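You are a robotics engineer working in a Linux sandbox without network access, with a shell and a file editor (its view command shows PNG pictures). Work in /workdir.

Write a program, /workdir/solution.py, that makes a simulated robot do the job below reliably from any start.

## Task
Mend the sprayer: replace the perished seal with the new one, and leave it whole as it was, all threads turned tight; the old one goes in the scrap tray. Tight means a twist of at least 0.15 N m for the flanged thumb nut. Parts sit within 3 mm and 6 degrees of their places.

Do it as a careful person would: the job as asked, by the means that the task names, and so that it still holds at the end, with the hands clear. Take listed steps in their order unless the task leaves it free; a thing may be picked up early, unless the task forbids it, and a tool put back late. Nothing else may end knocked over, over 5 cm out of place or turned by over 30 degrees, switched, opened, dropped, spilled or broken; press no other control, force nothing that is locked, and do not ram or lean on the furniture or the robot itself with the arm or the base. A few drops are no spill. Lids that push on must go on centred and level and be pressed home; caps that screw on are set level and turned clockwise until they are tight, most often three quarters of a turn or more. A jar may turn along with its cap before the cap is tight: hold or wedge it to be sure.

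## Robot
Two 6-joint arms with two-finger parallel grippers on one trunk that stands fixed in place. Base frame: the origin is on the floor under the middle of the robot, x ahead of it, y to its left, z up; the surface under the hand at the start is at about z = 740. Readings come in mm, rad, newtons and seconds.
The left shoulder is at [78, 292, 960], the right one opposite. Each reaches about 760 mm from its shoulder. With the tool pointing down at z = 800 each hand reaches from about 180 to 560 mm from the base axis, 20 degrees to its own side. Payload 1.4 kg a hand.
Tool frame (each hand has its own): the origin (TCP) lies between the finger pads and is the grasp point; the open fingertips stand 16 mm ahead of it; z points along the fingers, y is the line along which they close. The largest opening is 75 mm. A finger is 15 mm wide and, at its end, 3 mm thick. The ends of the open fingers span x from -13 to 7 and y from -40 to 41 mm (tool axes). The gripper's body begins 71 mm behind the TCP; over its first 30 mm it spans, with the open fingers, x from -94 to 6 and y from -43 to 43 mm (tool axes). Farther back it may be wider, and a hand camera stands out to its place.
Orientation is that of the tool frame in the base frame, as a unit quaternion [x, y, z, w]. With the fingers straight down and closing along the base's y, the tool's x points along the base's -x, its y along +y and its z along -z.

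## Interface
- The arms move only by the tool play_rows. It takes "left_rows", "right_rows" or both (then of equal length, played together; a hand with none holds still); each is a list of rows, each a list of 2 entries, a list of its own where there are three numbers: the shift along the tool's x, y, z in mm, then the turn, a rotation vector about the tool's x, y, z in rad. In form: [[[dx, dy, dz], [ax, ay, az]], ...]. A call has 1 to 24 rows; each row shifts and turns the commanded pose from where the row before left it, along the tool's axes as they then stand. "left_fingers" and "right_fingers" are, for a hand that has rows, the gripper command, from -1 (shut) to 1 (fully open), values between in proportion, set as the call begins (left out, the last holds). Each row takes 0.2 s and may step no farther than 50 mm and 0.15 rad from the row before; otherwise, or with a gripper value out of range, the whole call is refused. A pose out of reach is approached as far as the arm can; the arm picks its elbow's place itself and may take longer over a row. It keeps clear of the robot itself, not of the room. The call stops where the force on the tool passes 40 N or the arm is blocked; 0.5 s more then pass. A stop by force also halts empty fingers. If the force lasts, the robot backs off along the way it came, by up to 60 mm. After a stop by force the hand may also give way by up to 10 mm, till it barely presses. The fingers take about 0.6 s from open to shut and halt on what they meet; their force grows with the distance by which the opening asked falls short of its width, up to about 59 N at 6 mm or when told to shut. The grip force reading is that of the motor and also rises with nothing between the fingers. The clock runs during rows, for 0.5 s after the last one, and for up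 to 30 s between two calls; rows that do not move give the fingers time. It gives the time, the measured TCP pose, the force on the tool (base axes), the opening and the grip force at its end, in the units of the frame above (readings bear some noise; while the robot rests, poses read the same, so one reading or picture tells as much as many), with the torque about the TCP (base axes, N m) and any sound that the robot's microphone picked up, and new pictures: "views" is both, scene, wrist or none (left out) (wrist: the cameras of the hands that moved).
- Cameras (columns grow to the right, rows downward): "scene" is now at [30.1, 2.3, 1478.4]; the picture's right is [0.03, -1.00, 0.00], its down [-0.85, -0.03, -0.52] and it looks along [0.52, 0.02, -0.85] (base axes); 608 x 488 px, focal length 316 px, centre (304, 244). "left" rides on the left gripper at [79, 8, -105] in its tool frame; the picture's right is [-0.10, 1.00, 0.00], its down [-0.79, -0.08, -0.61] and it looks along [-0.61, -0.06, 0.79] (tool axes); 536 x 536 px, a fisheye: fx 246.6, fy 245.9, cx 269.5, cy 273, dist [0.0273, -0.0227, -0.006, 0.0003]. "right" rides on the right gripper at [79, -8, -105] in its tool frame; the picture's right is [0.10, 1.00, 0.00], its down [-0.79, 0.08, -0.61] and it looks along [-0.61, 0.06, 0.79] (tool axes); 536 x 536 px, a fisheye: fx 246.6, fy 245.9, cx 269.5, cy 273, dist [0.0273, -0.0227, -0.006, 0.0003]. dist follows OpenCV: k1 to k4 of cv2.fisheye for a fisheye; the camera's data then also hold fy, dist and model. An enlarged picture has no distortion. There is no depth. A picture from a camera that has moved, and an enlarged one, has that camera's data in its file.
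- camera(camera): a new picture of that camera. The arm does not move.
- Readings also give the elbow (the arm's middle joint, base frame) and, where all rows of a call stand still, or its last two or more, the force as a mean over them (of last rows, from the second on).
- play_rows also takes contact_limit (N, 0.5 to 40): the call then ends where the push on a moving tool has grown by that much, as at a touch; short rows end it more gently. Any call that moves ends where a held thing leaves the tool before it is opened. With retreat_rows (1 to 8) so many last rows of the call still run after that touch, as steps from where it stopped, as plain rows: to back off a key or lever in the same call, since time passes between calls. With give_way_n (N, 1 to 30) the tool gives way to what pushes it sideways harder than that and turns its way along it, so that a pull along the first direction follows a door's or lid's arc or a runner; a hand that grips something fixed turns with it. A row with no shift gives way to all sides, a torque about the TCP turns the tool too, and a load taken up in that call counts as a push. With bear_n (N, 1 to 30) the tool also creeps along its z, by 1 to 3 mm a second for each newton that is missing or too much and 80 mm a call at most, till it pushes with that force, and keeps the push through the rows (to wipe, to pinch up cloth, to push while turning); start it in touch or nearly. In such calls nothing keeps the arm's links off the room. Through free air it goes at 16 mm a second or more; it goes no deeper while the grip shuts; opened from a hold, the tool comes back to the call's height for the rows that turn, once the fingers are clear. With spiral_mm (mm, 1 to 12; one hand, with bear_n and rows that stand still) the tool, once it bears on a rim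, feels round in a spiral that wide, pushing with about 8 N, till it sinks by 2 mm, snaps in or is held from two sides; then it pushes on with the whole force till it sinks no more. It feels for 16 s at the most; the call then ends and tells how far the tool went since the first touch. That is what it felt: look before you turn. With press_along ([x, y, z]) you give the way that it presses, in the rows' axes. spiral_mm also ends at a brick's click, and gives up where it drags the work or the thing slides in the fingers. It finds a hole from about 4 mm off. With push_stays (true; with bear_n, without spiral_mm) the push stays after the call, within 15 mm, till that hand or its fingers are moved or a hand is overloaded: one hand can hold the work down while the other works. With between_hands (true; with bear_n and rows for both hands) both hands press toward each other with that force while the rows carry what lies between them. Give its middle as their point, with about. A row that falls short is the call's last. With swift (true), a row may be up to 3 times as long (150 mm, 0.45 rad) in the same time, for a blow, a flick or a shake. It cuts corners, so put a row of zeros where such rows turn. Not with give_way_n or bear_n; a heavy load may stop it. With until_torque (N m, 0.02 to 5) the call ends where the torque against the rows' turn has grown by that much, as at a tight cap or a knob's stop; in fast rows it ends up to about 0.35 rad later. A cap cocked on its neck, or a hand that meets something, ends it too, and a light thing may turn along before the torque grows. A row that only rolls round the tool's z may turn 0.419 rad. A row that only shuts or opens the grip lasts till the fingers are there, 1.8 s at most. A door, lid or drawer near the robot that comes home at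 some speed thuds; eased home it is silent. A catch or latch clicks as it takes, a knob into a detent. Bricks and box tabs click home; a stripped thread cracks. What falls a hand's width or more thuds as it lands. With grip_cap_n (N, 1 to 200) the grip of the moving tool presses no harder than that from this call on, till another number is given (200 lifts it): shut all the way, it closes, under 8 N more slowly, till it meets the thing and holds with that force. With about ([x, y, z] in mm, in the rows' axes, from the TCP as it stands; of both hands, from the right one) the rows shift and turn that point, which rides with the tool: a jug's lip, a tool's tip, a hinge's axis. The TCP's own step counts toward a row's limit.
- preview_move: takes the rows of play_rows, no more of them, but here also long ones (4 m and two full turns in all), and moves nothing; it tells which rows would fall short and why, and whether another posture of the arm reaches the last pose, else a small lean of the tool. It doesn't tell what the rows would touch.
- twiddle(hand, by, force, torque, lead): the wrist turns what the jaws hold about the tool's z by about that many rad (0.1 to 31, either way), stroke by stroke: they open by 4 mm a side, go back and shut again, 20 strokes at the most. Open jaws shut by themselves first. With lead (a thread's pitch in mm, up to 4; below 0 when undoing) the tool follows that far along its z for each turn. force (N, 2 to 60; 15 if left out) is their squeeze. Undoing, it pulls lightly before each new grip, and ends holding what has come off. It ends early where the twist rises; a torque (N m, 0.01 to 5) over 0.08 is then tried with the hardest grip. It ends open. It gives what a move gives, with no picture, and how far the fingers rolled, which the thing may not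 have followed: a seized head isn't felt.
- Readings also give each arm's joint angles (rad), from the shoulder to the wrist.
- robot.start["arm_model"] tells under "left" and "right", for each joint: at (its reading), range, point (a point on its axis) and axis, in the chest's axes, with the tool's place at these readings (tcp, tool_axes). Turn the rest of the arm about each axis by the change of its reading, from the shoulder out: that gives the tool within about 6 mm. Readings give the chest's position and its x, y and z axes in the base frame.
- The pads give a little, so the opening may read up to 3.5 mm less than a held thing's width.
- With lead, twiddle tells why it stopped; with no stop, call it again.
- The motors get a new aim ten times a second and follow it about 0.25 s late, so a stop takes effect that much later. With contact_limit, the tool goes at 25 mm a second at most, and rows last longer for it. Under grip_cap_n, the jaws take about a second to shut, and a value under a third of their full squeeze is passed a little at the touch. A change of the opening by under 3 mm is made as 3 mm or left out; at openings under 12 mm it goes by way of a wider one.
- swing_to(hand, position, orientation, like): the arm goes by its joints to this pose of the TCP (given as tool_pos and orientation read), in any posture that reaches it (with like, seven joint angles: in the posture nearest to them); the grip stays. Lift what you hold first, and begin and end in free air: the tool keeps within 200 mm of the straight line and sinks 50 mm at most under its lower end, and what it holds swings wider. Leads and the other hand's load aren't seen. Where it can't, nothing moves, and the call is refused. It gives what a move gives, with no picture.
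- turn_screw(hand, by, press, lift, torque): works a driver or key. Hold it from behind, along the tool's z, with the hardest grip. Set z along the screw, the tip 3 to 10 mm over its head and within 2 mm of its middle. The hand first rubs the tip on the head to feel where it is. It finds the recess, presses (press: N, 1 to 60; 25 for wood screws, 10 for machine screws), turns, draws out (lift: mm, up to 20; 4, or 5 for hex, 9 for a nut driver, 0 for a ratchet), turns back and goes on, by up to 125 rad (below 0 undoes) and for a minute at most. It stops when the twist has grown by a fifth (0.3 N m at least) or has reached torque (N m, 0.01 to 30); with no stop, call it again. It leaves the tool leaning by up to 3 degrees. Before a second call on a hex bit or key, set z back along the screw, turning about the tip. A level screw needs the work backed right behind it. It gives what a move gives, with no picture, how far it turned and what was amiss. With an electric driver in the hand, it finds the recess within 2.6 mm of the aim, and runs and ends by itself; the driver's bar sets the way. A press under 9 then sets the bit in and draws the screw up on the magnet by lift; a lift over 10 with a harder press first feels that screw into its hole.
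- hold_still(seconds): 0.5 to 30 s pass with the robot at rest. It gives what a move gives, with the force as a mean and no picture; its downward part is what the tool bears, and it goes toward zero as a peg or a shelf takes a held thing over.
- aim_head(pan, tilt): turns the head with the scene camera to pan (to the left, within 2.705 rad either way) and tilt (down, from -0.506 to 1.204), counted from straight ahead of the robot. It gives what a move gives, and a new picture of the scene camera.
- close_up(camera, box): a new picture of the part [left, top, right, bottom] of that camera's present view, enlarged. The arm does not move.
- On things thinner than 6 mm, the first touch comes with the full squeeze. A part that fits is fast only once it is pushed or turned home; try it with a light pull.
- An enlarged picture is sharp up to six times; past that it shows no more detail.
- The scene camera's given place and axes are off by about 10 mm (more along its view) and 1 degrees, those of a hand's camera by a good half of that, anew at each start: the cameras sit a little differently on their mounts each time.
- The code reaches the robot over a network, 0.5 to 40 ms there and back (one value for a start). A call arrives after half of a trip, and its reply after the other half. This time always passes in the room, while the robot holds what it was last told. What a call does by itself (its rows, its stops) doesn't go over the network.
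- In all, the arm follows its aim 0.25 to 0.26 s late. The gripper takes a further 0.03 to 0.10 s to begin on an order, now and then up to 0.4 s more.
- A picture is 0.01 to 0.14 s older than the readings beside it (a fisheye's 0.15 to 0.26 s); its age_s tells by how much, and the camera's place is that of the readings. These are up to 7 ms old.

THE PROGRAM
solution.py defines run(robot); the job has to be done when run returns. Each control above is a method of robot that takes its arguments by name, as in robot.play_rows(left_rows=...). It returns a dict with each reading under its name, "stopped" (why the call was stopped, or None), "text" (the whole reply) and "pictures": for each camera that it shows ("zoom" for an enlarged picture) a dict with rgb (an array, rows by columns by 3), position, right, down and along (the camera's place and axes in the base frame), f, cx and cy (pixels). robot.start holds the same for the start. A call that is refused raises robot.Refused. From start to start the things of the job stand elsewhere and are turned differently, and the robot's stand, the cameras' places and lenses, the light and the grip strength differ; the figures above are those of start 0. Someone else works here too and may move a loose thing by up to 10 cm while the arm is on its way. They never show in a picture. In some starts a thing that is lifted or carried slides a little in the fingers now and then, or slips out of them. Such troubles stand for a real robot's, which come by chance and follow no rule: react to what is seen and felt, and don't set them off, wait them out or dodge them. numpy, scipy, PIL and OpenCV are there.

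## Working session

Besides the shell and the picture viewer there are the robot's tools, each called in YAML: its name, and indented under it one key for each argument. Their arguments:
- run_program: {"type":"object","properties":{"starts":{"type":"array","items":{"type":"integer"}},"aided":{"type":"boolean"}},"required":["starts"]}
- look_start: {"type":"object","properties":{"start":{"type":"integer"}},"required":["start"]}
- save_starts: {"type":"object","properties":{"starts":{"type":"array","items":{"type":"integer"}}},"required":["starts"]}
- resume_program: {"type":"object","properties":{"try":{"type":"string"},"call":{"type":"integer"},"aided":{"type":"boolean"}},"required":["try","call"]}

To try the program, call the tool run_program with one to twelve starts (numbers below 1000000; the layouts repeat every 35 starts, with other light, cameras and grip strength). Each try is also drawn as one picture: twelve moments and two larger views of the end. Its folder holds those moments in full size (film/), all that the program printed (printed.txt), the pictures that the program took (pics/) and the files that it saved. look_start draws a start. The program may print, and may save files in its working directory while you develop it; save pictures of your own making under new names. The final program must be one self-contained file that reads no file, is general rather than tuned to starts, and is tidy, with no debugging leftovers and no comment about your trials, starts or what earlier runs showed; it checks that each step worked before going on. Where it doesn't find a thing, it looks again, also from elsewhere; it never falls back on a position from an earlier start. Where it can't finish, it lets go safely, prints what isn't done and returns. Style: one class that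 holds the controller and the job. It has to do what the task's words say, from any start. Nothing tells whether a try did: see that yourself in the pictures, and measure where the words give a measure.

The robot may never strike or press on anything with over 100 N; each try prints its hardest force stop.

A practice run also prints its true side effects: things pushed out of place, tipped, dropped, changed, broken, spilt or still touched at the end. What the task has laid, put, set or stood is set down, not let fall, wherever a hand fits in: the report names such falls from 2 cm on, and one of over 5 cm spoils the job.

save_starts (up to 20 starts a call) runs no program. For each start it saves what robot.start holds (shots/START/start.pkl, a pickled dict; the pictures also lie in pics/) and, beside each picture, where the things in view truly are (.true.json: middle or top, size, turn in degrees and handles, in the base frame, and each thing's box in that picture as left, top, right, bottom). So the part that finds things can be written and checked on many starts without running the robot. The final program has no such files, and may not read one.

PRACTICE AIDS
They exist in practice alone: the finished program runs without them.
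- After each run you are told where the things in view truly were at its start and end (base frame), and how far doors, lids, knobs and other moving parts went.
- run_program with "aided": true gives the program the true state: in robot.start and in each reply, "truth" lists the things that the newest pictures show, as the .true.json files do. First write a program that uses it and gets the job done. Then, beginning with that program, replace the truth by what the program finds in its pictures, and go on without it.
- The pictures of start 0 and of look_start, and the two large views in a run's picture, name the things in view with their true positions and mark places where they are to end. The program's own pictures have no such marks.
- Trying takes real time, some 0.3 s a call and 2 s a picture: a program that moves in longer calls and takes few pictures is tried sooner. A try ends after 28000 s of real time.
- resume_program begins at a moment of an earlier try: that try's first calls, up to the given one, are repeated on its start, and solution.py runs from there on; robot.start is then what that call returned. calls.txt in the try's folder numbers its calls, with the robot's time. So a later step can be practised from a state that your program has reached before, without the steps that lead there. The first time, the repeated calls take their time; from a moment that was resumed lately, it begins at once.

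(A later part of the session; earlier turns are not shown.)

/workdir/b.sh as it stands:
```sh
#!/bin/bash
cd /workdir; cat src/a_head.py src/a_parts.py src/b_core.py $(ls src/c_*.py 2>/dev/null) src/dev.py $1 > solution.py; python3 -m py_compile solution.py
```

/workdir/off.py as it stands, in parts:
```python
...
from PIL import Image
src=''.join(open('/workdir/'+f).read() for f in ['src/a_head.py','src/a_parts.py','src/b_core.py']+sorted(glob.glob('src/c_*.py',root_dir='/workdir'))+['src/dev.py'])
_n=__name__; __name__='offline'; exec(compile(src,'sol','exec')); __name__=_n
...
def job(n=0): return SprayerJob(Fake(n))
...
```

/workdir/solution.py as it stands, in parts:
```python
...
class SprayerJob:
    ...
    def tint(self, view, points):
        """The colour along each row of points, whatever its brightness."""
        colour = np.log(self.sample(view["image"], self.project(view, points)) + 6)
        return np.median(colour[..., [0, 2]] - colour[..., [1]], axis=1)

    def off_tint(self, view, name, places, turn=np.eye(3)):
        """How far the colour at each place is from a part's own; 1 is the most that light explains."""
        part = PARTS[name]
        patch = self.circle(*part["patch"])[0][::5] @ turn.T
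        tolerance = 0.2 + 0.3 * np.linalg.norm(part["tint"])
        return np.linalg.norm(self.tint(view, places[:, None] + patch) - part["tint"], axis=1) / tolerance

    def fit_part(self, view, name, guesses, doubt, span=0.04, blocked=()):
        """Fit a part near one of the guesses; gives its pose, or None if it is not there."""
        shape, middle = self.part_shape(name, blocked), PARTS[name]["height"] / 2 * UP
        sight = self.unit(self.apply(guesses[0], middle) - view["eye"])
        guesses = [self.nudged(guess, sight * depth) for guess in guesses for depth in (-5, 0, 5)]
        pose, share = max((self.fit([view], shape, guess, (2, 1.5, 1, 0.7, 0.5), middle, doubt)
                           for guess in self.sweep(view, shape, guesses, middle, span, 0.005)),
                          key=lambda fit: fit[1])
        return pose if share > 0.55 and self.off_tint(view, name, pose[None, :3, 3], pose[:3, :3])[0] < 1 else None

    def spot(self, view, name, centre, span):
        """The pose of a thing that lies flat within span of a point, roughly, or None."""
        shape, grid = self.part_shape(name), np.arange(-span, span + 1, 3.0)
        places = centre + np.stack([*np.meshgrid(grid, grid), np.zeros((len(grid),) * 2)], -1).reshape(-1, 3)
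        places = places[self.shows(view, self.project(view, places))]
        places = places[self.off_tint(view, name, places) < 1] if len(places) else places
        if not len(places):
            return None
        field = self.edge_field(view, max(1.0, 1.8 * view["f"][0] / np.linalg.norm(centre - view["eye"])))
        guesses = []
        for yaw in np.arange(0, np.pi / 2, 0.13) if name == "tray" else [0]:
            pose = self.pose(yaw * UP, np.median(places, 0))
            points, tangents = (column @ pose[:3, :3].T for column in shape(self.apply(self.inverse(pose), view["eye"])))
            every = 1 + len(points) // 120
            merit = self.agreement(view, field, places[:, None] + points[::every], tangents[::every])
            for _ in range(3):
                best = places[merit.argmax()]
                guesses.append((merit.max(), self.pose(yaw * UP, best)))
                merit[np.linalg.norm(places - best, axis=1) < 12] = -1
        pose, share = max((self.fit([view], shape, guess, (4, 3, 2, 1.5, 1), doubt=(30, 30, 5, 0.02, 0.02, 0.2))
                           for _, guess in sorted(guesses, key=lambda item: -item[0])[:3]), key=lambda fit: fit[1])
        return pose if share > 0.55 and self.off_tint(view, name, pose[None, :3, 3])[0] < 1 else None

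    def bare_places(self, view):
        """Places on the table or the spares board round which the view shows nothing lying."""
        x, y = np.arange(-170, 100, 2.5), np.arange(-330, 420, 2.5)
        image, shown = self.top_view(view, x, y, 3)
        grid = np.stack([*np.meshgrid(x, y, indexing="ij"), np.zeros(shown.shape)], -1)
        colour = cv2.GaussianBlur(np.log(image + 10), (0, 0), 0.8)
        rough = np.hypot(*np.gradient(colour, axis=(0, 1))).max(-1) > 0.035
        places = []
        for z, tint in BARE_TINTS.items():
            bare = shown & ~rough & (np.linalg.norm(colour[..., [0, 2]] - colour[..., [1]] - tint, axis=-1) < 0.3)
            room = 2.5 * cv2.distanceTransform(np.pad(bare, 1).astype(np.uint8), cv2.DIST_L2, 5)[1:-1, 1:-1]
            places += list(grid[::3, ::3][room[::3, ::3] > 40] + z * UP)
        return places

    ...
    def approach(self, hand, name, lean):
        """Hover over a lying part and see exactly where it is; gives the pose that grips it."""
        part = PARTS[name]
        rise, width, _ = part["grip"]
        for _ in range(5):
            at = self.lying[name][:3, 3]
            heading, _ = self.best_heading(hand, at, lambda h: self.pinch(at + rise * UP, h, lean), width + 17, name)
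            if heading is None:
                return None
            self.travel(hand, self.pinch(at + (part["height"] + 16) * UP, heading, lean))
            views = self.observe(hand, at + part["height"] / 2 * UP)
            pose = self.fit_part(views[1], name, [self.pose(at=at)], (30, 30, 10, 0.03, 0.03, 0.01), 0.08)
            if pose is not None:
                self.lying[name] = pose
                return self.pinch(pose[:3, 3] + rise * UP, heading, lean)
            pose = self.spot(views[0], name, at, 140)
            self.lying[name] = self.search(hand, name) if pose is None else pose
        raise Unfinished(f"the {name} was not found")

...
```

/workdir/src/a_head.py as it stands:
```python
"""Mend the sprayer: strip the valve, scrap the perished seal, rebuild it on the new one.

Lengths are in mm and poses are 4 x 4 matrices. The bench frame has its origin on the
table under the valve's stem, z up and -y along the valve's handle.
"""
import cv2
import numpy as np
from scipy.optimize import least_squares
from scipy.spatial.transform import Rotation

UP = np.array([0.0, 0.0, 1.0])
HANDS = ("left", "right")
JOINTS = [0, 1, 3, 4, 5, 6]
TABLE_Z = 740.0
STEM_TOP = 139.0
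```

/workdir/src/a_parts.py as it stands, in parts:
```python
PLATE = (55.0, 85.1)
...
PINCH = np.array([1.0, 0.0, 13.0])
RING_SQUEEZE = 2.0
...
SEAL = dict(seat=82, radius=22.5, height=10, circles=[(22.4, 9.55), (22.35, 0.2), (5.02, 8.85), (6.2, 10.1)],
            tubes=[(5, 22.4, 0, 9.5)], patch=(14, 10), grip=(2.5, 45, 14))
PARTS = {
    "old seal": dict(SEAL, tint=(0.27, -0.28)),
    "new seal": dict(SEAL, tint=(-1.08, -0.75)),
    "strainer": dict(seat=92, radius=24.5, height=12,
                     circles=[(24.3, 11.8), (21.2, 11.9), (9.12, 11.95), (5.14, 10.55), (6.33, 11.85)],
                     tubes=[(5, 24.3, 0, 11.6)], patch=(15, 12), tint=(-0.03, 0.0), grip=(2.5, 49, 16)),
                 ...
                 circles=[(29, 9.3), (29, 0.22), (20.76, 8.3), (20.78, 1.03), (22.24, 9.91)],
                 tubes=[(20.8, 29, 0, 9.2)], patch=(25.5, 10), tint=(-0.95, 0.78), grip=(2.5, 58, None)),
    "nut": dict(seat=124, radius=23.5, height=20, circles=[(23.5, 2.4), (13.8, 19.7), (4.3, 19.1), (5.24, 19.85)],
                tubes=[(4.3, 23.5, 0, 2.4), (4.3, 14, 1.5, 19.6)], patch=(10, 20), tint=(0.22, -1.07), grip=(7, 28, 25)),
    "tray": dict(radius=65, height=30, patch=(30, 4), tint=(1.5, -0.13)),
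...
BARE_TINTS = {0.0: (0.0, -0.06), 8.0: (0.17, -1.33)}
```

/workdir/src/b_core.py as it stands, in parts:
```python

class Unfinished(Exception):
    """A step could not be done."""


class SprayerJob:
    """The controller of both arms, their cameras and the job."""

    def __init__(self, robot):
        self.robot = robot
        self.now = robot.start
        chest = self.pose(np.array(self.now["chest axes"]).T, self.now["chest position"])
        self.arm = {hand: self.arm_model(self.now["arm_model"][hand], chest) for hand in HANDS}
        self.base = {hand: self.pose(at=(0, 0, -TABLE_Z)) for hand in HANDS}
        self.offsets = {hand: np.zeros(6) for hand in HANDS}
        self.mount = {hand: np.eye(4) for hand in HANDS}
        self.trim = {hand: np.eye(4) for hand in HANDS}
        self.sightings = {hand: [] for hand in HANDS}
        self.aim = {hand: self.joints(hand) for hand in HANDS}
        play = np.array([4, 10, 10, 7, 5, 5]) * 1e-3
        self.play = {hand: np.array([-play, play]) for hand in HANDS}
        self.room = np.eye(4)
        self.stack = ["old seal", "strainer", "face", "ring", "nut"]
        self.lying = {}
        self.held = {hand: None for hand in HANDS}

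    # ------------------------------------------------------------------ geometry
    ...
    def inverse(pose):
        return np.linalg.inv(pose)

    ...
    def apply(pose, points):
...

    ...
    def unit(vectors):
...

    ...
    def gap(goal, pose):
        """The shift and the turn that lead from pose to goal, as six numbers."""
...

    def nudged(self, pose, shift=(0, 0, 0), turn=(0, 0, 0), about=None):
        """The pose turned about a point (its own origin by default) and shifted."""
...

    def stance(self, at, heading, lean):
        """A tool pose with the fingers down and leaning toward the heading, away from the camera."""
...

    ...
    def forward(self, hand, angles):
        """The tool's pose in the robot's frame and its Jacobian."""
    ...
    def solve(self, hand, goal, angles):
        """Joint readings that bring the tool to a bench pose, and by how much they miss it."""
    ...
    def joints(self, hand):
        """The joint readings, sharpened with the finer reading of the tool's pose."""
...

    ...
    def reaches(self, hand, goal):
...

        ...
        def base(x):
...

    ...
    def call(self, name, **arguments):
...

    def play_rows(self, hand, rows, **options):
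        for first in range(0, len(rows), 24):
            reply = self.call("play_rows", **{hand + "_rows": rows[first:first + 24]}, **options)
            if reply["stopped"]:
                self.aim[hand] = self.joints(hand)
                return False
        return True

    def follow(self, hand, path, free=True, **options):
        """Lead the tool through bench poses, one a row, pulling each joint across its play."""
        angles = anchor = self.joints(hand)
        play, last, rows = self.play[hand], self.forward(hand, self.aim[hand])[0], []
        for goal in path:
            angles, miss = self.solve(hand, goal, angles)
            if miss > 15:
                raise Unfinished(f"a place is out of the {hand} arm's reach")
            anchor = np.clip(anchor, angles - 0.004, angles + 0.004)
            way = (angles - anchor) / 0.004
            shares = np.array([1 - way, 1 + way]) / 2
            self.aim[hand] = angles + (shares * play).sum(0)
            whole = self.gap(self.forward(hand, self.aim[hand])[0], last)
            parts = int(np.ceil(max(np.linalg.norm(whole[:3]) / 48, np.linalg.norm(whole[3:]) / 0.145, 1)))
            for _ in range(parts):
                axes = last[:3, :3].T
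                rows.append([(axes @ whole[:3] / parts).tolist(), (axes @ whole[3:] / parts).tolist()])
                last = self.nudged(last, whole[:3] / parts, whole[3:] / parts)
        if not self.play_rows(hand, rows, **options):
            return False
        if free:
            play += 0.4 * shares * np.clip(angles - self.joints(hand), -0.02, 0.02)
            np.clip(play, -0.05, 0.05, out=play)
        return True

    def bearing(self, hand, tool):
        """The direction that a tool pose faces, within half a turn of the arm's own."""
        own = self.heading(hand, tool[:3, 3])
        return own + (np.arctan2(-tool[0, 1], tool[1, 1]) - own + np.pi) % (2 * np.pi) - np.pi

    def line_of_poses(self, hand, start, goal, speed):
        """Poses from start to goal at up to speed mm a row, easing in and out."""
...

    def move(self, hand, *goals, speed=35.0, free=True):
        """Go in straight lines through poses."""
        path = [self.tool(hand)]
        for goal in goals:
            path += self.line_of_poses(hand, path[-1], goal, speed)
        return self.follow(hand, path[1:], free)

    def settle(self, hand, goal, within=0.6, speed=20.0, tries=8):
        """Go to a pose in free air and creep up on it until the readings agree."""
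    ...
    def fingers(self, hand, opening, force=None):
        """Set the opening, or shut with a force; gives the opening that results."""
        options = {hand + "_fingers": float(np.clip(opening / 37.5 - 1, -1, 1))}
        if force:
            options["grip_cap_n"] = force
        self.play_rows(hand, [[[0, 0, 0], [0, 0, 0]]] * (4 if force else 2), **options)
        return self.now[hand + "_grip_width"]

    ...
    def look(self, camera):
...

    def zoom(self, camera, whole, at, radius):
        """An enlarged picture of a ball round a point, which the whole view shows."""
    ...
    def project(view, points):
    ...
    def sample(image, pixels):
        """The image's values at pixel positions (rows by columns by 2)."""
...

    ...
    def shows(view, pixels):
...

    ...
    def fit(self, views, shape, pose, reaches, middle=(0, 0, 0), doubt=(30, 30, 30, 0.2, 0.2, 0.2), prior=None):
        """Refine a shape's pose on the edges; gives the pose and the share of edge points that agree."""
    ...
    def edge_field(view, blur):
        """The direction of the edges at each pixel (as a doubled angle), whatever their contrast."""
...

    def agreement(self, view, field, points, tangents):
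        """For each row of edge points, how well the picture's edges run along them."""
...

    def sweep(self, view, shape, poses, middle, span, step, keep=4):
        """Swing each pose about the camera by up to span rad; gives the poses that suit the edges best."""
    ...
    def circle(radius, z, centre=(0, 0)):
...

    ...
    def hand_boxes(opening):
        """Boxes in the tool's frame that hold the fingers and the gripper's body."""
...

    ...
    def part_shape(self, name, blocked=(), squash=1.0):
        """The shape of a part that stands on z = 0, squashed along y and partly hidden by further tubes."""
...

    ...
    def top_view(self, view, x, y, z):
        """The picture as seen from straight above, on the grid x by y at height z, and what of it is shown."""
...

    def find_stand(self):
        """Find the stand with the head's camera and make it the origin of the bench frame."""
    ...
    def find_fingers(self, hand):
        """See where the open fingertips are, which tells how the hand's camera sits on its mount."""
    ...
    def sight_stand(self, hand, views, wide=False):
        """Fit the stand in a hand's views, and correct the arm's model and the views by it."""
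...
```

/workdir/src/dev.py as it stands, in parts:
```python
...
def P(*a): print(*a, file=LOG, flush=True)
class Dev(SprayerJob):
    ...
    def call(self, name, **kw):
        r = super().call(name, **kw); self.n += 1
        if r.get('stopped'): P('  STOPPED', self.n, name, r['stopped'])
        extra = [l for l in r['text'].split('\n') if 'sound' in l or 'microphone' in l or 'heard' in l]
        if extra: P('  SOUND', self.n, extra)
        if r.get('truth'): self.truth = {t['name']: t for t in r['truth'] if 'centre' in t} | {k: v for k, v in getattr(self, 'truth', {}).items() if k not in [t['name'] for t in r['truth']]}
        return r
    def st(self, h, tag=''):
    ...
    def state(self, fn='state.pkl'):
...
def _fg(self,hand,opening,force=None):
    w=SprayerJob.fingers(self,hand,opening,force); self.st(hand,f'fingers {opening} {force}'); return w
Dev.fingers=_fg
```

```bash
cd /workdir && python3 - <<'EOF'
import re
p='src/b_core.py'; s=open(p).read()
s=s.replace('''class Unfinished(Exception):
    """A step could not be done."""

''','''class Unfinished(Exception):
    """A step could not be done."""


class Dropped(Exception):
    """The held part has left the fingers."""

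''')
s=s.replace('''        self.stack = ["old seal", "strainer", "face", "ring", "nut"]
        self.lying = {}
        self.held = {hand: None for hand in HANDS}
''','''        self.stack = ["old seal", *ABOVE_SEAL]
        self.lying = {}
        self.held = {hand: None for hand in HANDS}
        self.hand, self.lean, self.facing, self.stroke = "left", 0.0, 0.0, (0.0, 0.0)
        self.active = None
''')
s=s.replace('''            reply = self.call("play_rows", **{hand + "_rows": rows[first:first + 24]}, **options)
            if reply["stopped"]:
                self.aim[hand] = self.joints(hand)
                return False
        return True
''','''            reply = self.call("play_rows", **{hand + "_rows": rows[first:first + 24]}, **options)
            short = "out of reach" in reply["text"]
            if short or reply["stopped"]:
                self.aim[hand] = self.joints(hand) + short * self.play[hand].mean(0)
            if self.held[hand]:
                narrow = reply[hand + "_grip_width"] < PARTS[self.held[hand][0]]["grip"][1] - 12
                if narrow or "left the tool" in (reply["stopped"] or ""):
                    raise Dropped
            if short or reply["stopped"]:
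                return False
        return True

    def row(self, pose, way):
        """A shift and a turn as a row, which counts along the tool's axes."""
        return (np.reshape(way, (2, 3)) @ pose[:3, :3]).tolist()
''')
s=s.replace('''                axes = last[:3, :3].T
                rows.append([(axes @ whole[:3] / parts).tolist(), (axes @ whole[3:] / parts).tolist()])
''','''                rows.append(self.row(last, whole / parts))
''')
s=s.replace('''    def bearing(self, hand, tool):''','''    def passes(self, hand, *goals):
        """Whether the robot finds that the tool could go through these poses."""
        poses = [self.aim[hand]] + [self.solve(hand, goal, self.arm[hand]["at"])[0] for goal in goals]
        poses = [self.forward(hand, angles)[0] for angles in poses]
        rows = [self.row(last, self.gap(pose, last)) for last, pose in zip(poses, poses[1:])]
        return "fall short" not in self.call("preview_move", **{hand + "_rows": rows})["text"]

    def bearing(self, hand, tool):''')
s=s.replace('''    def move(self, hand, *goals, speed=35.0, free=True):
        """Go in straight lines through poses."""
        path = [self.tool(hand)]
        for goal in goals:
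            path += self.line_of_poses(hand, path[-1], goal, speed)
        return self.follow(hand, path[1:], free)
''','''    def move(self, hand, *goals, speed=35.0, free=True):
        """Go in straight lines through poses."""
        path = [self.tool(hand)]
        for goal in goals:
            path += self.line_of_poses(hand, path[-1], goal, speed)
        return self.follow(hand, path[1:], free)
''')
s=s.replace('''        self.play_rows(hand, [[[0, 0, 0], [0, 0, 0]]] * (4 if force else 2), **options)
''','''        for _ in range(2):
            if self.play_rows(hand, [[[0, 0, 0], [0, 0, 0]]] * (4 if force else 2), **options):
                break
''')
open(p,'w').write(s)
p='src/a_head.py'; s=open(p).read()
s=s.replace("STEM_TOP = 139.0\n","STEM_TOP = 139.0\nTHREAD_TOP = 131.3\nPITCH = 1.25\nTIGHT = 0.3\nABOVE_SEAL = (\"strainer\", \"face\", \"ring\", \"nut\")\n")
open(p,'w').write(s.rstrip('\n')+'\n')
p='src/a_parts.py'; s=open(p).read()
s=s.replace("grip=(7, 28, 25)","grip=(7, 28, 30)")
open(p,'w').write(s.lstrip('\n')+'\n')
EOF
cat > src/c_1find.py <<'EOF'

    # ------------------------------------------------------------------ finding loose things

    def observe(self, hand, at, radius=48):
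        whole = self.look(hand)
        return [whole, self.zoom(hand, whole, np.asarray(at, float), radius)]

    def tint(self, view, points):
        """The colour along each row of points, whatever its brightness."""
        colour = np.log(self.sample(view["image"], self.project(view, points)) + 6)
        return np.median(colour[..., [0, 2]] - colour[..., [1]], axis=1)

    def off_tint(self, view, name, places, turn=np.eye(3)):
        """How far the colour at each place is from a part's own; 1 is the most that light explains."""
        part = PARTS[name]
        patch = self.circle(*part["patch"])[0][::5] @ turn.T
        tolerance = 0.2 + 0.3 * np.linalg.norm(part["tint"])
        return np.linalg.norm(self.tint(view, places[:, None] + patch) - part["tint"], axis=1) / tolerance

    def fit_part(self, view, name, guesses, doubt, span=0.04, blocked=(), squash=1.0):
        """Fit a part near one of the guesses; gives its pose, or None if it is not there."""
        shape, middle = self.part_shape(name, blocked, squash), PARTS[name]["height"] / 2 * UP
        sight = self.unit(self.apply(guesses[0], middle) - view["eye"])
        guesses = [self.nudged(guess, sight * depth) for guess in guesses for depth in (-5, 0, 5)]
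        pose, share = max((self.fit([view], shape, guess, (2, 1.5, 1, 0.7, 0.5), middle, doubt)
                           for guess in self.sweep(view, shape, guesses, middle, span, 0.005)),
                          key=lambda fit: fit[1])
        off_tint = self.off_tint(view, name, pose[None, :3, 3], pose[:3, :3] * (1, squash, 1))[0]
        return pose if share > 0.6 and off_tint < 1 else None

    def tinted_places(self, view, name, centre, span, wrong):
        """The places within span of a point that have a thing's colour, but for those known to be wrong."""
        grid = np.arange(-span, span + 1, 3.0)
        places = centre + np.stack([*np.meshgrid(grid, grid), np.zeros((len(grid),) * 2)], -1).reshape(-1, 3)
        keep = self.shows(view, self.project(view, places)) & (self.off_tint(view, name, places) < 1)
        for at in wrong:
            keep &= np.linalg.norm(places[:, :2] - at[:2], axis=1) > 15
        return places[keep]

    def spot(self, view, name, centre, span, wrong=()):
        """The pose of a thing that lies flat within span of a point, roughly, or None."""
        shape, places = self.part_shape(name), self.tinted_places(view, name, centre, span, wrong)
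        if not len(places):
            return None
        field = self.edge_field(view, max(1.0, 1.8 * view["f"][0] / np.linalg.norm(centre - view["eye"])))
        guesses = []
        for yaw in np.arange(0, np.pi / 2, 0.13) if name == "tray" else [0]:
            pose = self.pose(yaw * UP, np.median(places, 0))
            edges = shape(self.apply(self.inverse(pose), view["eye"]))
            points, tangents = (column[::1 + len(column) // 120] @ pose[:3, :3].T for column in edges)
            merit = self.agreement(view, field, places[:, None] + points, tangents)
            for _ in range(3):
                best = places[merit.argmax()]
                guesses.append((merit.max(), self.pose(yaw * UP, best)))
                merit[np.linalg.norm(places - best, axis=1) < 12] = -1
        pose, share = max((self.fit([view], shape, guess, (4, 3, 2, 1.5, 1), doubt=(30, 30, 5, 0.02, 0.02, 0.2))
                           for _, guess in sorted(guesses, key=lambda item: -item[0])[:3]), key=lambda fit: fit[1])
        return pose if share > 0.55 and self.off_tint(view, name, pose[None, :3, 3])[0] < 1 else None

    def search(self, name, wrong=()):
        """Look for a thing all over the bench: with the head's camera, then with those of the hands."""
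        near = self.lying.get(name, np.eye(4))[:3, 3]
        tiles = [np.array([x, y, 4.0]) for x in (-100, 60) for y in range(-400, 401, 160)]
        tiles.sort(key=lambda tile: np.linalg.norm(tile - near))
        self.use(None)
        whole = self.look("scene")
        for tile in tiles:
            if len(self.tinted_places(whole, name, tile, 90, wrong)):
                view = self.zoom("scene", whole, tile, 100 + PARTS[name]["radius"])
                pose = self.spot(view, name, tile, 90, wrong)
                if pose is not None:
                    return pose
        for tile in tiles:
            for hand in sorted(HANDS, key=lambda hand: hand != self.hand):
                above = self.stance((min(tile[0], 0), tile[1], 190), self.heading(hand, tile), 0.1)
                if self.reaches(hand, above) and self.passes(hand, above):
                    self.use(hand)
                    self.travel(hand, above)
                    pose = self.spot(self.look(hand), name, tile, 110, wrong)
                    if pose is not None:
                        return pose
                    break
        raise Unfinished(f"the {name} was not found")

    def bare_places(self, view):
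        """Places on the table or the spares board round which the view shows nothing lying."""
        x, y = np.arange(-165, 100, 2.5), np.arange(-330, 420, 2.5)
        image, shown = self.top_view(view, x, y, 3)
        grid = np.stack([*np.meshgrid(x, y, indexing="ij"), np.zeros(shown.shape)], -1)
        colour = cv2.GaussianBlur(np.log(image + 10), (0, 0), 0.8)
        rough = np.hypot(*np.gradient(colour, axis=(0, 1))).max(-1) > 0.035
        places = []
        for z, tint in BARE_TINTS.items():
            bare = shown & ~rough & (np.linalg.norm(colour[..., [0, 2]] - colour[..., [1]] - tint, axis=-1) < 0.3)
            room = 2.5 * cv2.distanceTransform(np.pad(bare, 1).astype(np.uint8), cv2.DIST_L2, 5)[1:-1, 1:-1]
            places += list(grid[::4, ::4][room[::4, ::4] > 38] + z * UP)
        return places
EOF
cat > src/c_2hand.py <<'EOF'

    # ------------------------------------------------------------------ keeping clear

    def obstacles(self, but=None):
        """What stands on the bench: pose, half sizes of a rectangle, a radius round it, and the top."""
        things = [(np.eye(4), (0, 0), 30, STEM_TOP + 12 * ("nut" in self.stack)), (np.eye(4), PLATE, 0, 16),
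                  (self.pose(at=(0, -55, 0)), (10, 60), 15, 58)]
        for name, pose in self.lying.items():
            part, half = PARTS[name], 50 if name == "tray" else 0
            if name not in but:
                things.append((pose, (half, half), part["radius"] - half, pose[2, 3] + part["height"]))
        return things

    def clearance(self, points, but=()):
        """How near the points come to anything on the bench."""
        least = np.inf
        for pose, half, radius, top in self.obstacles(but):
            local = self.apply(self.inverse(pose), points)[:, :2]
            beside = np.linalg.norm(np.maximum(np.abs(local) - half, 0), axis=1) - radius
            least = min(least, np.maximum(beside, points[:, 2] - top).min())
        return least

    def hull(self, hand, opening):
        """Points round the hand, its camera and what it holds, in the tool's frame."""
        shares = np.mgrid[0:1:5j, 0:1:3j, 0:1:2j].reshape(3, -1).T
        boxes = self.hand_boxes(opening) + [((0, -25, -150), (100, 25, -88))]
        points = [low + shares * np.subtract(high, low) for low, high in boxes]
        if self.held[hand]:
            name, pose = self.held[hand]
            points.append(self.apply(pose, self.circle(PARTS[name]["radius"], 0)[0][::4]))
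        return np.vstack(points)

    def travel(self, hand, goal):
        """Go to a pose by way of the lowest height at which the hand clears everything."""
        hull = self.hull(hand, self.now[hand + "_grip_width"])
        for _ in range(3):
            start = self.tool(hand)
            if np.linalg.norm(self.gap(goal, start) * (1, 1, 0, 100, 100, 100)) < 10:
                ends = []
            else:
                for height in range(65, 220, 15):
                    ends = [self.nudged(pose, max(0, height - pose[2, 3]) * UP) for pose in (start, goal)]
                    if all(self.clearance(self.apply(pose, hull)) > 14 for pose in self.line_of_poses(hand, *ends, 25)):
                        break
            if self.move(hand, *ends, goal):
                return
            self.move(hand, self.nudged(self.tool(hand), 25 * UP), speed=15)
        raise Unfinished(f"the {hand} hand's way is blocked")

    def park(self, hand):
        """Take a hand out of the way, to its own side and high above the table."""
        side = 1 if hand == "left" else -1
        self.travel(hand, self.base[hand] @ self.stance((280, side * 410, TABLE_Z + 260), 0, 0))

    def use(self, hand):
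        """Give the bench to one hand, or to none."""
        if self.active not in (None, hand):
            self.park(self.active)
        self.active = hand
        if hand and not self.sightings[hand]:
            self.calibrate(hand)

    def pinch(self, at, heading, lean):
        """The tool pose whose fingers stand round an upright axis, with their lowest corners at a point."""
        tool = self.stance((0, 0, 0), heading, lean)
        return self.nudged(tool, at + UP * (3.2 * np.cos(lean) + 3.6 * np.sin(lean)) - self.apply(tool, PINCH))

    def holding(self, hand, at, heading):
        """The tool pose that keeps the held part level, with its foot at a point."""
        pose, tool = self.held[hand][1], self.stance((0, 0, 0), heading, 0)
        axis = (tool @ pose)[:3, 2]
        tool = self.nudged(tool, turn=self.unit(np.cross(axis, UP)) * np.arccos(min(1.0, axis[2])))
        return self.nudged(tool, at - (tool @ pose)[:3, 3])

    def held_at(self, hand):
        """Where the foot of the held part is."""
        return (self.tool(hand) @ self.held[hand][1])[:3, 3]

    def best_heading(self, hand, at, pose_at, name, least=-np.inf, but=()):
        """The heading in reach at which the hand has the most room round a part, or None."""
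        own, hull, options = self.heading(hand, at), self.hull(hand, PARTS[name]["grip"][1] + 17), []
        for turn in np.arange(-1.5, 1.6, 0.15):
            tool = pose_at(own + turn)
            room = self.clearance(self.apply(tool, hull), (name, *but))
            if room > least and abs(own + turn) < 2.2:
                options.append((min(room, 16) - 2 * abs(turn), own + turn, tool))
        for _, heading, tool in sorted(options, key=lambda option: -option[0]):
            poses = self.nudged(tool, 70 * UP), self.nudged(tool, (-8, 0, -8))
            if all(self.reaches(hand, pose) for pose in poses) and self.passes(hand, *poses):
                return heading
        return None

    def grip_heading(self, hand, name, at, lean, least=-np.inf):
        return self.best_heading(
            hand, at, lambda heading: self.pinch(at + PARTS[name]["grip"][0] * UP, heading, lean), name, least)

    # ------------------------------------------------------------------ the grip

    def grip(self, hand, name):
        """Shut the fingers on a part; tells whether the opening then is the part's width."""
        _, width, force = PARTS[name]["grip"]
        opening = self.fingers(hand, 0, force) if force else self.fingers(hand, width - RING_SQUEEZE)
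        return -3.5 < opening - width < 1.5

    def release(self, hand, name):
        self.held[hand] = None
        opening = PARTS[name]["grip"][1] + 17
        if abs(self.now[hand + "_grip_width"] - opening) > 3:
            self.fingers(hand, opening)

    def sight_held(self, hand, views):
        """See how the held part sits in the fingers; tells whether it is seen there."""
        name, in_hand = self.held[hand]
        tool, width = self.tool(hand), PARTS[name]["grip"][1]
        squash = min(1.0, (self.now[hand + "_grip_width"] + 0.8) / width) if PARTS[name].get("soft") else 1.0
        level = self.pose(np.arctan2(in_hand[0, 2], -in_hand[2, 2]) * np.array([0, -1, 0]))
        level = tool @ self.pose(level[:3, :3] @ np.diag([-1, 1, -1]), in_hand[:3, 3])
        guesses = [self.nudged(level, turn=tool[:3, 1] * tilt, about=self.apply(tool, PINCH))
                   for tilt in (0, -0.2, 0.2)]
        pose = self.fit_part(views[1], name, guesses, (10, 10, 10, 0.1, 0.1, 0.01), 0.06, squash=squash)
        if pose is None or np.linalg.norm(pose[:3, 3] - level[:3, 3]) > 14:
            return False
        self.held[hand] = name, self.inverse(tool) @ pose
        for view in views:
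            view["solids"].append((self.inverse(view["pose"]) @ pose, [
                (-1, outer + 1, bottom - 1, top + 1) for _, outer, bottom, top in PARTS[name]["tubes"]], ()))
        return True

    def lower(self, hand, goal, beyond=9):
        """Let the tool down toward a pose until it is borne, and ease off; gives its height over the pose."""
        height = aim = self.tool(hand)[2, 3] - goal[2, 3]
        while aim > -beyond and height - aim < (3 if height < 3 else 6):
            aim -= np.clip(aim - 1, 3, 9)
            self.move(hand, self.nudged(goal, aim * UP), speed=8, free=False)
            height = self.tool(hand)[2, 3] - goal[2, 3]
        self.move(hand, self.nudged(goal, (height + 1) * UP), speed=8, free=False)
        return height
EOF
cat > src/c_3steps.py <<'EOF'

    # ------------------------------------------------------------------ getting ready

    def stroke_ends(self, hand, lean):
        """The headings between which a hand can turn about the stem, or None if it cannot work there."""
        own = self.heading(hand, (0, 0, 0))
        if not all(self.reaches(hand, self.pinch(z * UP, own, lean)) for z in (75, 190)):
            return None
        ends = [own, own]
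        for end, step in enumerate((-0.1, 0.1)):
            while (abs(ends[end] - own) < 1.55 and abs(ends[end]) < 2.1
                   and self.reaches(hand, self.pinch(150 * UP, ends[end] + step, lean))):
                ends[end] += step
        return tuple(ends)

    def choose_hand(self, hands):
        """Choose the hand that works on the stem, and its lean, for long strokes with little lean."""
        options = [(hand, lean, self.stroke_ends(hand, lean)) for hand in hands for lean in (0.18, 0.27, 0.36, 0.45)]
        options = [option for option in options if option[2]]
        if not options:
            raise Unfinished("the sprayer is out of reach")
        self.hand, self.lean, self.stroke = max(
            options, key=lambda option: option[2][1] - option[2][0] - 3 * option[1] + 0.7 * (option[0] == "left"))
        self.facing = self.heading(self.hand, (0, 0, 0))

    def calibrate(self, hand):
        """Learn where a hand's camera and its tool truly are, from its fingertips and from the stand."""
        own, mounted = self.heading(hand, (0, 0, 0)), False
        self.fingers(hand, 75)
        for back, z, turn, lean in ((110, 240, 0, 0.1), (60, 225, 0, 0.3), (30, 200, 0.5, 0.35), (30, 200, -0.5, 0.35),
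                                    (150, 215, 0.3, 0.3), (150, 215, -0.3, 0.3)):
            if len(self.sightings[hand]) == 3:
                break
            poses = (self.stance((-far * np.cos(own), -far * np.sin(own), z), own + turn, lean)
                     for far in range(back, 400, 30))
            self.travel(hand, next(pose for pose in poses if self.reaches(hand, pose)))
            mounted = mounted or self.find_fingers(hand)
            if mounted:
                self.sight_stand(hand, self.observe(hand, 120 * UP), wide=not self.sightings[hand])
        if not self.sightings[hand]:
            raise Unfinished(f"the {hand} hand's camera could not be calibrated")

    def prepare(self):
        """Find the stand, the new seal and the tray, and get the working hand ready."""
        for hand in HANDS:
            self.park(hand)
        for pan, tilt in ((0, 0.9), (0.3, 1.0), (-0.3, 1.0), (None, None)):
            if self.find_stand():
                break
            if pan is None:
                raise Unfinished("the sprayer was not found")
            self.call("aim_head", pan=pan, tilt=tilt)
        for name in ("new seal", "tray"):
            self.lying[name] = self.search(name)
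        self.choose_hand(HANDS)
        self.use(self.hand)
        self.choose_hand([self.hand])

    # ------------------------------------------------------------------ lying parts

    def approach(self, hand, name, lean):
        """Hover over a lying part and see exactly where it is; gives the pose that grips it, if in reach."""
        part, wrong = PARTS[name], []
        for _ in range(8):
            at = self.lying[name][:3, 3]
            heading = self.grip_heading(hand, name, at, lean)
            if heading is None:
                return None
            self.use(hand)
            self.release(hand, name)
            self.travel(hand, self.pinch(at + (part["height"] + 24) * UP, heading, lean))
            views = self.observe(hand, at + part["height"] / 2 * UP, 52)
            pose = self.fit_part(views[1], name, [self.pose(at=at)], (30, 30, 10, 0.03, 0.03, 0.01), 0.1)
            if pose is None:
                wrong.append(at)
                pose = self.spot(views[0], name, at, 140, wrong)
            elif np.linalg.norm(pose[:3, 3] - at) < 16:
                self.lying[name] = pose
                return self.pinch(pose[:3, 3] + part["grip"][0] * UP, heading, lean)
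            self.lying[name] = self.search(name, wrong) if pose is None else pose
        raise Unfinished(f"the {name} was not found")

    def take_lying(self, hand, name, lean):
        """Pick a part up from where it lies; tells whether the hand reaches it."""
        for _ in range(5):
            tool = self.approach(hand, name, lean)
            if tool is None:
                return False
            self.settle(hand, self.nudged(tool, (PARTS[name]["height"] + 2) * UP), 1.5, tries=2)
            if self.settle(hand, tool, 1.0, speed=10, tries=4) and self.grip(hand, name):
                self.held[hand] = name, self.inverse(self.tool(hand)) @ self.lying[name]
                self.move(hand, self.nudged(tool, 22 * UP), speed=12)
                if self.sight_held(hand, self.observe(hand, self.held_at(hand))):
                    del self.lying[name]
                    return True
                self.move(hand, self.nudged(tool, 2 * UP), speed=12)
            self.release(hand, name)
            self.move(hand, self.nudged(tool, 30 * UP), speed=15)
        raise Unfinished(f"the {name} could not be picked up")

    def set_down(self, hand, at, heading):
        """Stand the held part at a place and let go; tells whether the place bore it at the right height."""
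        name, goal = self.held[hand][0], self.holding(hand, at, heading)
        self.travel(hand, self.nudged(goal, 14 * UP))
        borne = self.lower(hand, goal, 15) < 8
        if borne:
            self.lying[name] = self.pose(at=self.held_at(hand))
            self.release(hand, name)
        self.move(hand, self.nudged(goal, 32 * UP), speed=15)
        return borne

    def lay_down(self, hand, taker, lean):
        """Lay the held part on a bare place from which a hand can take it again with this lean."""
        name, body = self.held[hand][0], self.room[0, 3]
        for camera in (hand, "scene", hand):
            if camera == "scene":
                self.park(hand)
            places = [at for at in self.bare_places(self.look(camera))
                      if self.clearance(at[None]) > PARTS[name]["radius"] + 14 and (name != "nut" or at[2] == 0)]
            places.sort(key=lambda at: np.linalg.norm(at) + 2 * max(0, 300 - (at[0] - body)) + max(0, at[0]))
            while places:
                at = places[0]
                places = [other for other in places if np.linalg.norm(other - at) > 18]
                heading = self.best_heading(hand, at, lambda h: self.holding(hand, at, h), name, 9)
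                if heading is None or self.grip_heading(taker, name, at, lean, 9) is None:
                    continue
                if self.set_down(hand, at, heading):
                    self.check_lying(hand, name)
                    return
        raise Unfinished(f"there is no room to lay the {name} down")

    def check_lying(self, hand, name):
        """See that a part lies where the hand has just left it, or else find it."""
        views = self.observe(hand, self.apply(self.lying[name], PARTS[name]["height"] / 2 * UP))
        pose = self.fit_part(views[1], name, [self.lying[name]], (30, 30, 10, 0.03, 0.03, 0.01), 0.08)
        self.lying[name] = self.search(name) if pose is None else pose

    def fetch(self, name, hand, lean):
        """Get a lying part into a hand; if it lies out of reach, it is first brought nearer."""
        for _ in range(3):
            if self.take_lying(hand, name, lean):
                return
            ways = ((helper, slant) for slant in (0.3, 0.1, 0.55) for helper in HANDS)
            helper = next((helper for helper, slant in ways if self.take_lying(helper, name, slant)), None)
            if helper is None:
                break
            self.lay_down(helper, hand, lean)
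        raise Unfinished(f"the {name} lies out of reach")

    def tray_heading(self, hand, pose_at):
        at = self.apply(self.lying["tray"], 4 * UP)
        return self.best_heading(hand, at, lambda heading: pose_at(at, heading), "old seal", but=["tray"])

    def scrap(self, hand):
        """Lay the old seal, which the hand holds, in the tray."""
        for _ in range(8):
            heading = self.tray_heading(hand, lambda at, h: self.holding(hand, at, h))
            if heading is None:
                ways = ((helper, lean) for lean in (0.25, 0.1, 0.5) for helper in HANDS
                        if self.tray_heading(helper, lambda at, h: self.pinch(at, h, lean)) is not None)
                helper, lean = next(ways, (None, None))
                if helper is None:
                    break
                self.lay_down(hand, helper, lean)
                self.fetch("old seal", helper, lean)
                hand = helper
                continue
            at = self.lying["tray"][:3, 3]
            self.use(hand)
            self.travel(hand, self.holding(hand, at + 60 * UP, heading))
            tray = self.spot(self.look(hand), "tray", at, 120)
            self.lying["tray"] = self.search("tray") if tray is None else tray
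            if tray is not None and np.linalg.norm(tray[:2, 3] - at[:2]) < 20:
                if self.set_down(hand, self.apply(tray, 4 * UP), heading):
                    self.check_lying(hand, "old seal")
                    return
        raise Unfinished("the tray could not be reached")

    def scrapped(self):
        if "old seal" not in self.lying:
            return False
        return np.abs(self.apply(self.inverse(self.lying["tray"]), self.lying["old seal"][:3, 3])[:2]).max() < 45

    # ------------------------------------------------------------------ parts on the stem

    def over_stem(self, z, heading=None):
        return self.pinch(z * UP, self.facing if heading is None else heading, self.lean)

    def sight_on_stem(self, name):
        """Look at the stem; gives the pose of a part that is on it and notes it in the stack, or None."""
        hand, part = self.hand, PARTS[name]
        self.use(hand)
        self.release(hand, name)
        self.travel(hand, self.over_stem(part["seat"] + part["height"] + 20))
        views, stem = self.observe(hand, (part["seat"] + 12) * UP, 50), [(-1, 4.8, 0, STEM_TOP - part["seat"])]
        guesses = [self.pose(at=z * UP) for z in (part["seat"], part["seat"] + 7)]
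        pose = self.fit_part(views[1], name, guesses, (10, 10, 10, 0.1, 0.1, 0.01), 0.06, stem)
        seen = None if pose is None else self.inverse(views[1]["pose"]) @ pose
        self.stack = [other for other in self.stack if other != name] + [name] * (pose is not None)
        self.sight_stand(hand, views)
        return None if pose is None else views[1]["pose"] @ seen

    def take_off(self, name):
        """Lift the topmost part off the stem; tells whether it was there."""
        hand, part = self.hand, PARTS[name]
        for _ in range(4):
            pose = self.sight_on_stem(name)
            if pose is None:
                return False
            tool = self.nudged(self.over_stem(part["grip"][0]), pose[:3, 3])
            self.settle(hand, self.nudged(tool, (part["height"] + 2) * UP), 1.5, tries=2)
            if self.settle(hand, tool, 0.8, speed=10, tries=5) and self.grip(hand, name):
                if self.lift_off(name, pose):
                    return True
        raise Unfinished(f"the {name} could not be lifted off")

    def lift_off(self, name, pose):
        """Draw the gripped part up off the stem; tells whether it came along."""
        hand, tool = self.hand, self.tool(self.hand)
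        self.held[hand] = name, self.inverse(tool) @ pose
        self.stack.remove(name)
        self.move(hand, self.nudged(tool, (STEM_TOP + 16 - pose[2, 3]) * UP), speed=10, free=False)
        seen = self.sight_held(hand, self.observe(hand, self.held_at(hand)))
        return seen or PARTS[name]["grip"][2] is not None

    def align(self):
        """See the held part and the stem in one picture; tells whether both were seen."""
        views = self.observe(self.hand, (STEM_TOP - 4) * UP, 58)
        return self.sight_held(self.hand, views) and self.sight_stand(self.hand, views)

    def thread_on(self):
        """Bring the held part over the stem and feel it in; tells whether it has entered."""
        hand, name = self.hand, self.held[self.hand][0]
        mouth = (PARTS["face"]["seat"] + PARTS["face"]["height"] if name == "ring" else STEM_TOP) * UP
        self.travel(hand, self.holding(hand, (STEM_TOP + 22) * UP, self.facing))
        self.align()
        for attempt, (radius, angle) in enumerate([(0, 0), (0, 0)] + [(2.2, k * 2.4) for k in range(7)]):
            at = mouth + radius * np.array([np.cos(self.facing + angle), np.sin(self.facing + angle), 0])
            self.settle(hand, self.holding(hand, at + 5 * UP, self.facing), 1.0, 10, 4)
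            if attempt % 3 != 2 and not self.align() and attempt < 2:
                continue
            self.settle(hand, self.holding(hand, at + 3 * UP, self.facing), 0.5, 8)
            self.move(hand, self.holding(hand, at - 7 * UP, self.facing), speed=3, free=False)
            if self.held_at(hand)[2] < mouth[2] - 4.5:
                return True
        self.move(hand, self.holding(hand, (STEM_TOP + 22) * UP, self.facing), speed=10)
        return False

    def put_on(self, name):
        """Put the held part on the stem and let it down to its seat."""
        hand = self.hand
        if not self.thread_on():
            self.lay_down(hand, hand, self.lean)
            return
        self.lower(hand, self.holding(hand, (THREAD_TOP if name == "nut" else PARTS[name]["seat"]) * UP, self.facing))
        self.stack.append(name)
        self.held[hand] = None

    def seated(self, name):
        """Look whether a part sits in its place on the stem."""
        pose = self.sight_on_stem(name)
        return (pose is not None and np.abs(pose[:3, 3] - PARTS[name]["seat"] * UP).max() < 2.5
                and pose[2, 2] > np.cos(0.07))

    # ------------------------------------------------------------------ the nut

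    def swing(self, z, heading, rise=0.0, rate=0.14, free=True, **options):
        """Turn the hand about the stem to a heading, with the fingertips at height z."""
        start = self.bearing(self.hand, self.tool(self.hand))
        shares = np.linspace(0, 1, int(abs(heading - start) / rate) + 3)[1:]
        path = [self.over_stem(z + share * rise, start + share * (heading - start)) for share in shares]
        return self.follow(self.hand, path, free, **options)

    def grip_nut(self, z, heading):
        """Take a new hold of the nut, whose foot is at height z."""
        hand, z = self.hand, z + PARTS["nut"]["grip"][0]
        for _ in range(3):
            self.release(hand, "nut")
            self.swing(z, heading)
            self.settle(hand, self.over_stem(z, heading), 1.2, tries=3)
            if self.grip(hand, "nut"):
                return
            z += 3
        raise Unfinished("the nut could not be gripped")

    def comes_away(self):
        """Pull lightly at the gripped nut; tells whether it follows."""
        tool = self.tool(self.hand)
        self.move(self.hand, self.nudged(tool, 8 * UP), speed=5, free=False)
        if self.tool(self.hand)[2, 3] - tool[2, 3] > 4:
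            return True
        self.move(self.hand, tool, speed=5, free=False)
        return False

    def unscrew(self):
        """Turn the nut off its thread, stroke by stroke, and lift it off."""
        hand, (low, high), z = self.hand, self.stroke, float(PARTS["nut"]["seat"])
        self.release(hand, "nut")
        self.travel(hand, self.over_stem(160))
        for heading in (self.facing, high, low):
            self.swing(150, heading)
            self.sight_stand(hand, self.observe(hand, 125 * UP))
        self.move(hand, self.over_stem(z + 7, low), speed=10)
        rise = PITCH * (high - low) / (2 * np.pi)
        for _ in range(int(14 * PITCH / rise)):
            self.grip_nut(z, low)
            self.swing(z + 7, high, rise, free=False)
            z = min(z + rise, THREAD_TOP)
            if z > THREAD_TOP - 1.2 and self.comes_away():
                self.lift_off("nut", self.pose(at=(z + 6) * UP))
                self.swing(STEM_TOP + 23, self.facing)
                return
        raise Unfinished("the nut does not come off")

    def screw_on(self):
        """Turn the gripped nut down its thread until it is tight; tells whether it got tight."""
        (low, high), z, stops = self.stroke, THREAD_TOP, 0
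        fall = PITCH * (high - low) / (2 * np.pi)
        self.swing(z + 7, high, free=False)
        for _ in range(int(12 * PITCH / fall)):
            if not self.swing(z + 5, low, -fall, free=False, until_torque=TIGHT):
                return True
            z = max(z - fall, PARTS["nut"]["seat"])
            self.grip_nut(z, high)
        return False
EOF
python3 - <<'EOF'
p='/workdir/src/a_parts.py'; s=open(p).read()
s=s.replace("patch=(14, 10), grip=(2.5, 45, 14))","patch=(14, 10), grip=(2.5, 45, 14), soft=True)").replace("grip=(2.5, 58, None))","grip=(2.5, 58, None), soft=True)")
open(p,'w').write(s)
p='/workdir/src/dev.py'; s=open(p).read()
s+='''
def _wrap(nm, show=True, save=False):
    f=getattr(SprayerJob,nm)
    def g(self,*a,**k):
        brief=[x if isinstance(x,str) else np.round(x,2).tolist() if isinstance(x,float) or (isinstance(x,np.ndarray) and x.ndim==1) else '.' for x in a]
        if save: self.state(f'st{self.n:04d}_{nm}.pkl')
        t=time.process_time(); n=self.n; r=f(self,*a,**k)
        rr=np.round(r[:3,3],1).tolist() if isinstance(r,np.ndarray) and r.ndim==2 else round(float(r),1) if isinstance(r,float) else r
        P(f'[{n}-{self.n} t{self.now["time_s"]}] {nm}',*brief,'->',rr)
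        return r
    setattr(Dev,nm,g)
for _nm in ('search','spot','lower','set_down','thread_on','seated','comes_away','take_lying','sight_on_stem','find_stand','find_fingers','calibrate','lift_off'):
    _wrap(_nm)
for _nm in ('unscrew','take_off','fetch','scrap','screw_on','put_on'): _wrap(_nm,save=True)
def _sw(self,z,heading,rise=0.,rate=.14,free=True,**o):
    r=SprayerJob.swing(self,z,heading,rise,rate,free,**o)
    if not free: self.st(self.hand,f'swing z{z:.1f} to {heading:.2f} at {self.bearing(self.hand,self.tool(self.hand)):.2f} {r}')
    return r
Dev.swing=_sw
'''
s=s.replace("w=SprayerJob.fingers(self,hand,opening,force); self.st(hand,f'fingers {opening} {force}'); return w","w=SprayerJob.fingers(self,hand,opening,force)\n    if force or 50<opening<57: self.st(hand,f'fingers {opening} {force}')\n    return w")
s=s.replace("        extra = [","        if 'out of reach' in r['text'] and name != 'preview_move': P('  SHORT', self.n, [l for l in r['text'].split('\\n') if 'out of reach' in l])\n        extra = [")
open(p,'w').write(s)
EOF
cat > e10.py <<'EOF'
def run(robot):
    j=Dev(robot)
    try:
        j.prepare(); h=j.hand; P(h,j.lean,j.stroke,j.facing,{k:v[:3,3] for k,v in j.lying.items()})
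        j.unscrew(); j.lay_down(h,h,j.lean)
        for name in ('ring','face','strainer'):
            j.take_off(name); j.lay_down(h,h,j.lean)
        j.take_off('old seal'); j.scrap(h); P('scrapped',j.scrapped())
        for name in ('new seal','strainer','face','ring'):
            j.fetch(name,h,j.lean); j.put_on(name); j.seated(name)
        j.fetch('nut',h,j.lean); j.put_on('nut'); j.screw_on(); j.seated('nut')
    except Exception:
        P(traceback.format_exc())
    j.state()
EOF
./b.sh e10.py; cat > t28.py <<'EOF'
from off import *
import time
for n,xy in ((0,(465,111)),(14,(365,111)),(2,(515,61)),(10,(515,111)),(5,(465,-39)),(8,(415,-39)),(4,(365,11)),(6,(465,61)),(19,(415,11)),(32,(465,161))):
    j=job(n); j.room=j.pose(at=(-xy[0],-xy[1],-740)); j.base={h:j.room for h in HANDS}
    t=time.time(); j.choose_hand(HANDS); print(xy,j.hand,j.lean,np.round(j.stroke,2),round(j.facing,2),round(time.time()-t,1))
EOF
python3 t28.py
```

```text
(465, 111) left 0.18 [-2.04  1.16] -0.44 0.3
(365, 111) left 0.18 [-2.15  1.05] -0.55 0.3
(515, 61) left 0.45 [-1.58  0.62] -0.48 0.1
(515, 111) left 0.27 [-1.69  0.91] -0.39 0.3
(465, -39) right 0.27 [-1.03  2.17] 0.57 0.3
(415, -39) left 0.27 [-2.16  0.64] -0.76 0.4
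(365, 11) left 0.18 [-2.16  0.84] -0.76 0.4
(465, 61) left 0.18 [-2.13  1.07] -0.53 0.2
(415, 11) left 0.18 [-2.18  0.92] -0.68 0.5
(465, 161) left 0.18 [-1.93  1.27] -0.33 0.2
```

```bash
cd /workdir && python3 - <<'EOF'
p='src/c_2hand.py'; s=open(p).read()
s=s.replace('''        level = self.pose(np.arctan2(in_hand[0, 2], -in_hand[2, 2]) * np.array([0, -1, 0]))
        level = tool @ self.pose(level[:3, :3] @ np.diag([-1, 1, -1]), in_hand[:3, 3])
''','''        level = tool @ self.pose((0, np.arctan2(in_hand[0, 2], in_hand[2, 2]), 0), in_hand[:3, 3])
''')
s=s.replace("self.passes(hand, *poses)","self.clear_of_body(hand, *poses)")
open(p,'w').write(s)
p='src/b_core.py'; s=open(p).read()
s=s.replace('''    def passes(self, hand, *goals):
        """Whether the robot finds that the tool could go through these poses."""''','''    def clear_of_body(self, hand, *goals):
        """Whether the arm keeps off the robot's own body on a way through these poses."""''').replace('''return "fall short" not in''','''return "robot's body" not in''')
open(p,'w').write(s)
p='src/c_1find.py'; s=open(p).read()
s=s.replace(" and self.passes(hand, above):",":")
open(p,'w').write(s)
EOF
./b.sh e10.py
```

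```text
(no output)
```

run_program:
  starts: [14]
  aided: true

```text
start 14: the program ran to its end; ended at 252 s after 129 calls; force stops 0; side effects: sh bumper is still touched; picture: runs/015_start14/film.png
truly, at the start (base frame, mm): new seal middle [362.0, 316.0, 753.0], turned -51.0 degrees; gauze strainer middle [365.0, 111.0, 838.0], turned -90.0 degrees; spray face middle [365.0, 111.0, 854.0], turned -90.0 degrees; bumper ring middle [365.0, 111.0, 859.0], turned -90.0 degrees; flanged thumb nut middle [365.0, 111.0, 874.0], turned -90.0 degrees; perished seal middle [365.0, 111.0, 827.0], turned -90.0 degrees; scrap tray top [370.0, -119.0, 744.0], turned 98.0 degrees; scrap tray middle [370.0, -119.0, 755.0], turned -82.0 degrees; yellow spares board middle [364.0, 380.0, 744.0], turned -93.0 degrees; green water glass middle [402.0, -584.0, 784.0], turned 90.0 degrees; red coffee beaker middle [500.0, -584.0, 782.0], turned 90.0 degrees; spray valve stand middle [365.0, 90.0, 809.0], turned -90.0 degrees; amber water glass middle [598.0, -584.0, 781.0], turned 90.0 degrees; red coffee beaker middle [402.0, -664.0, 782.0], turned 90.0 degrees; white drip tray middle [500.0, -664.0, 746.0], turned -90.0 degrees; wash jet middle [452.0, 600.0, 763.0], turned 90.0 degrees
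truly, at the end (base frame, mm): new seal middle [362.0, 316.0, 753.0], turned -51.0 degrees; gauze strainer middle [365.0, 111.0, 838.0], turned -90.0 degrees; spray face middle [365.0, 111.0, 854.0], turned -90.0 degrees; bumper ring middle [365.0, 112.0, 888.0], turned -90.0 degrees; flanged thumb nut middle [257.0, 113.0, 750.0], turned 161.0 degrees; perished seal middle [365.0, 111.0, 827.0], turned -90.0 degrees; scrap tray top [370.0, -119.0, 744.0], turned 98.0 degrees; spray valve stand middle [365.0, 90.0, 809.0], turned -90.0 degrees; scrap tray middle [370.0, -119.0, 755.0], turned -82.0 degrees; green water glass middle [402.0, -584.0, 784.0], turned 90.0 degrees; leaflet middle [659.0, 42.0, 873.0], turned -81.0 degrees; yellow spares board middle [364.0, 380.0, 744.0], turned -93.0 degrees; red coffee beaker middle [402.0, -664.0, 782.0], turned 90.0 degrees; red coffee beaker middle [500.0, -584.0, 782.0], turned 90.0 degrees; amber water glass middle [598.0, -584.0, 781.0], turned 90.0 degrees; white drip tray middle [500.0, -664.0, 746.0], turned -90.0 degrees
```

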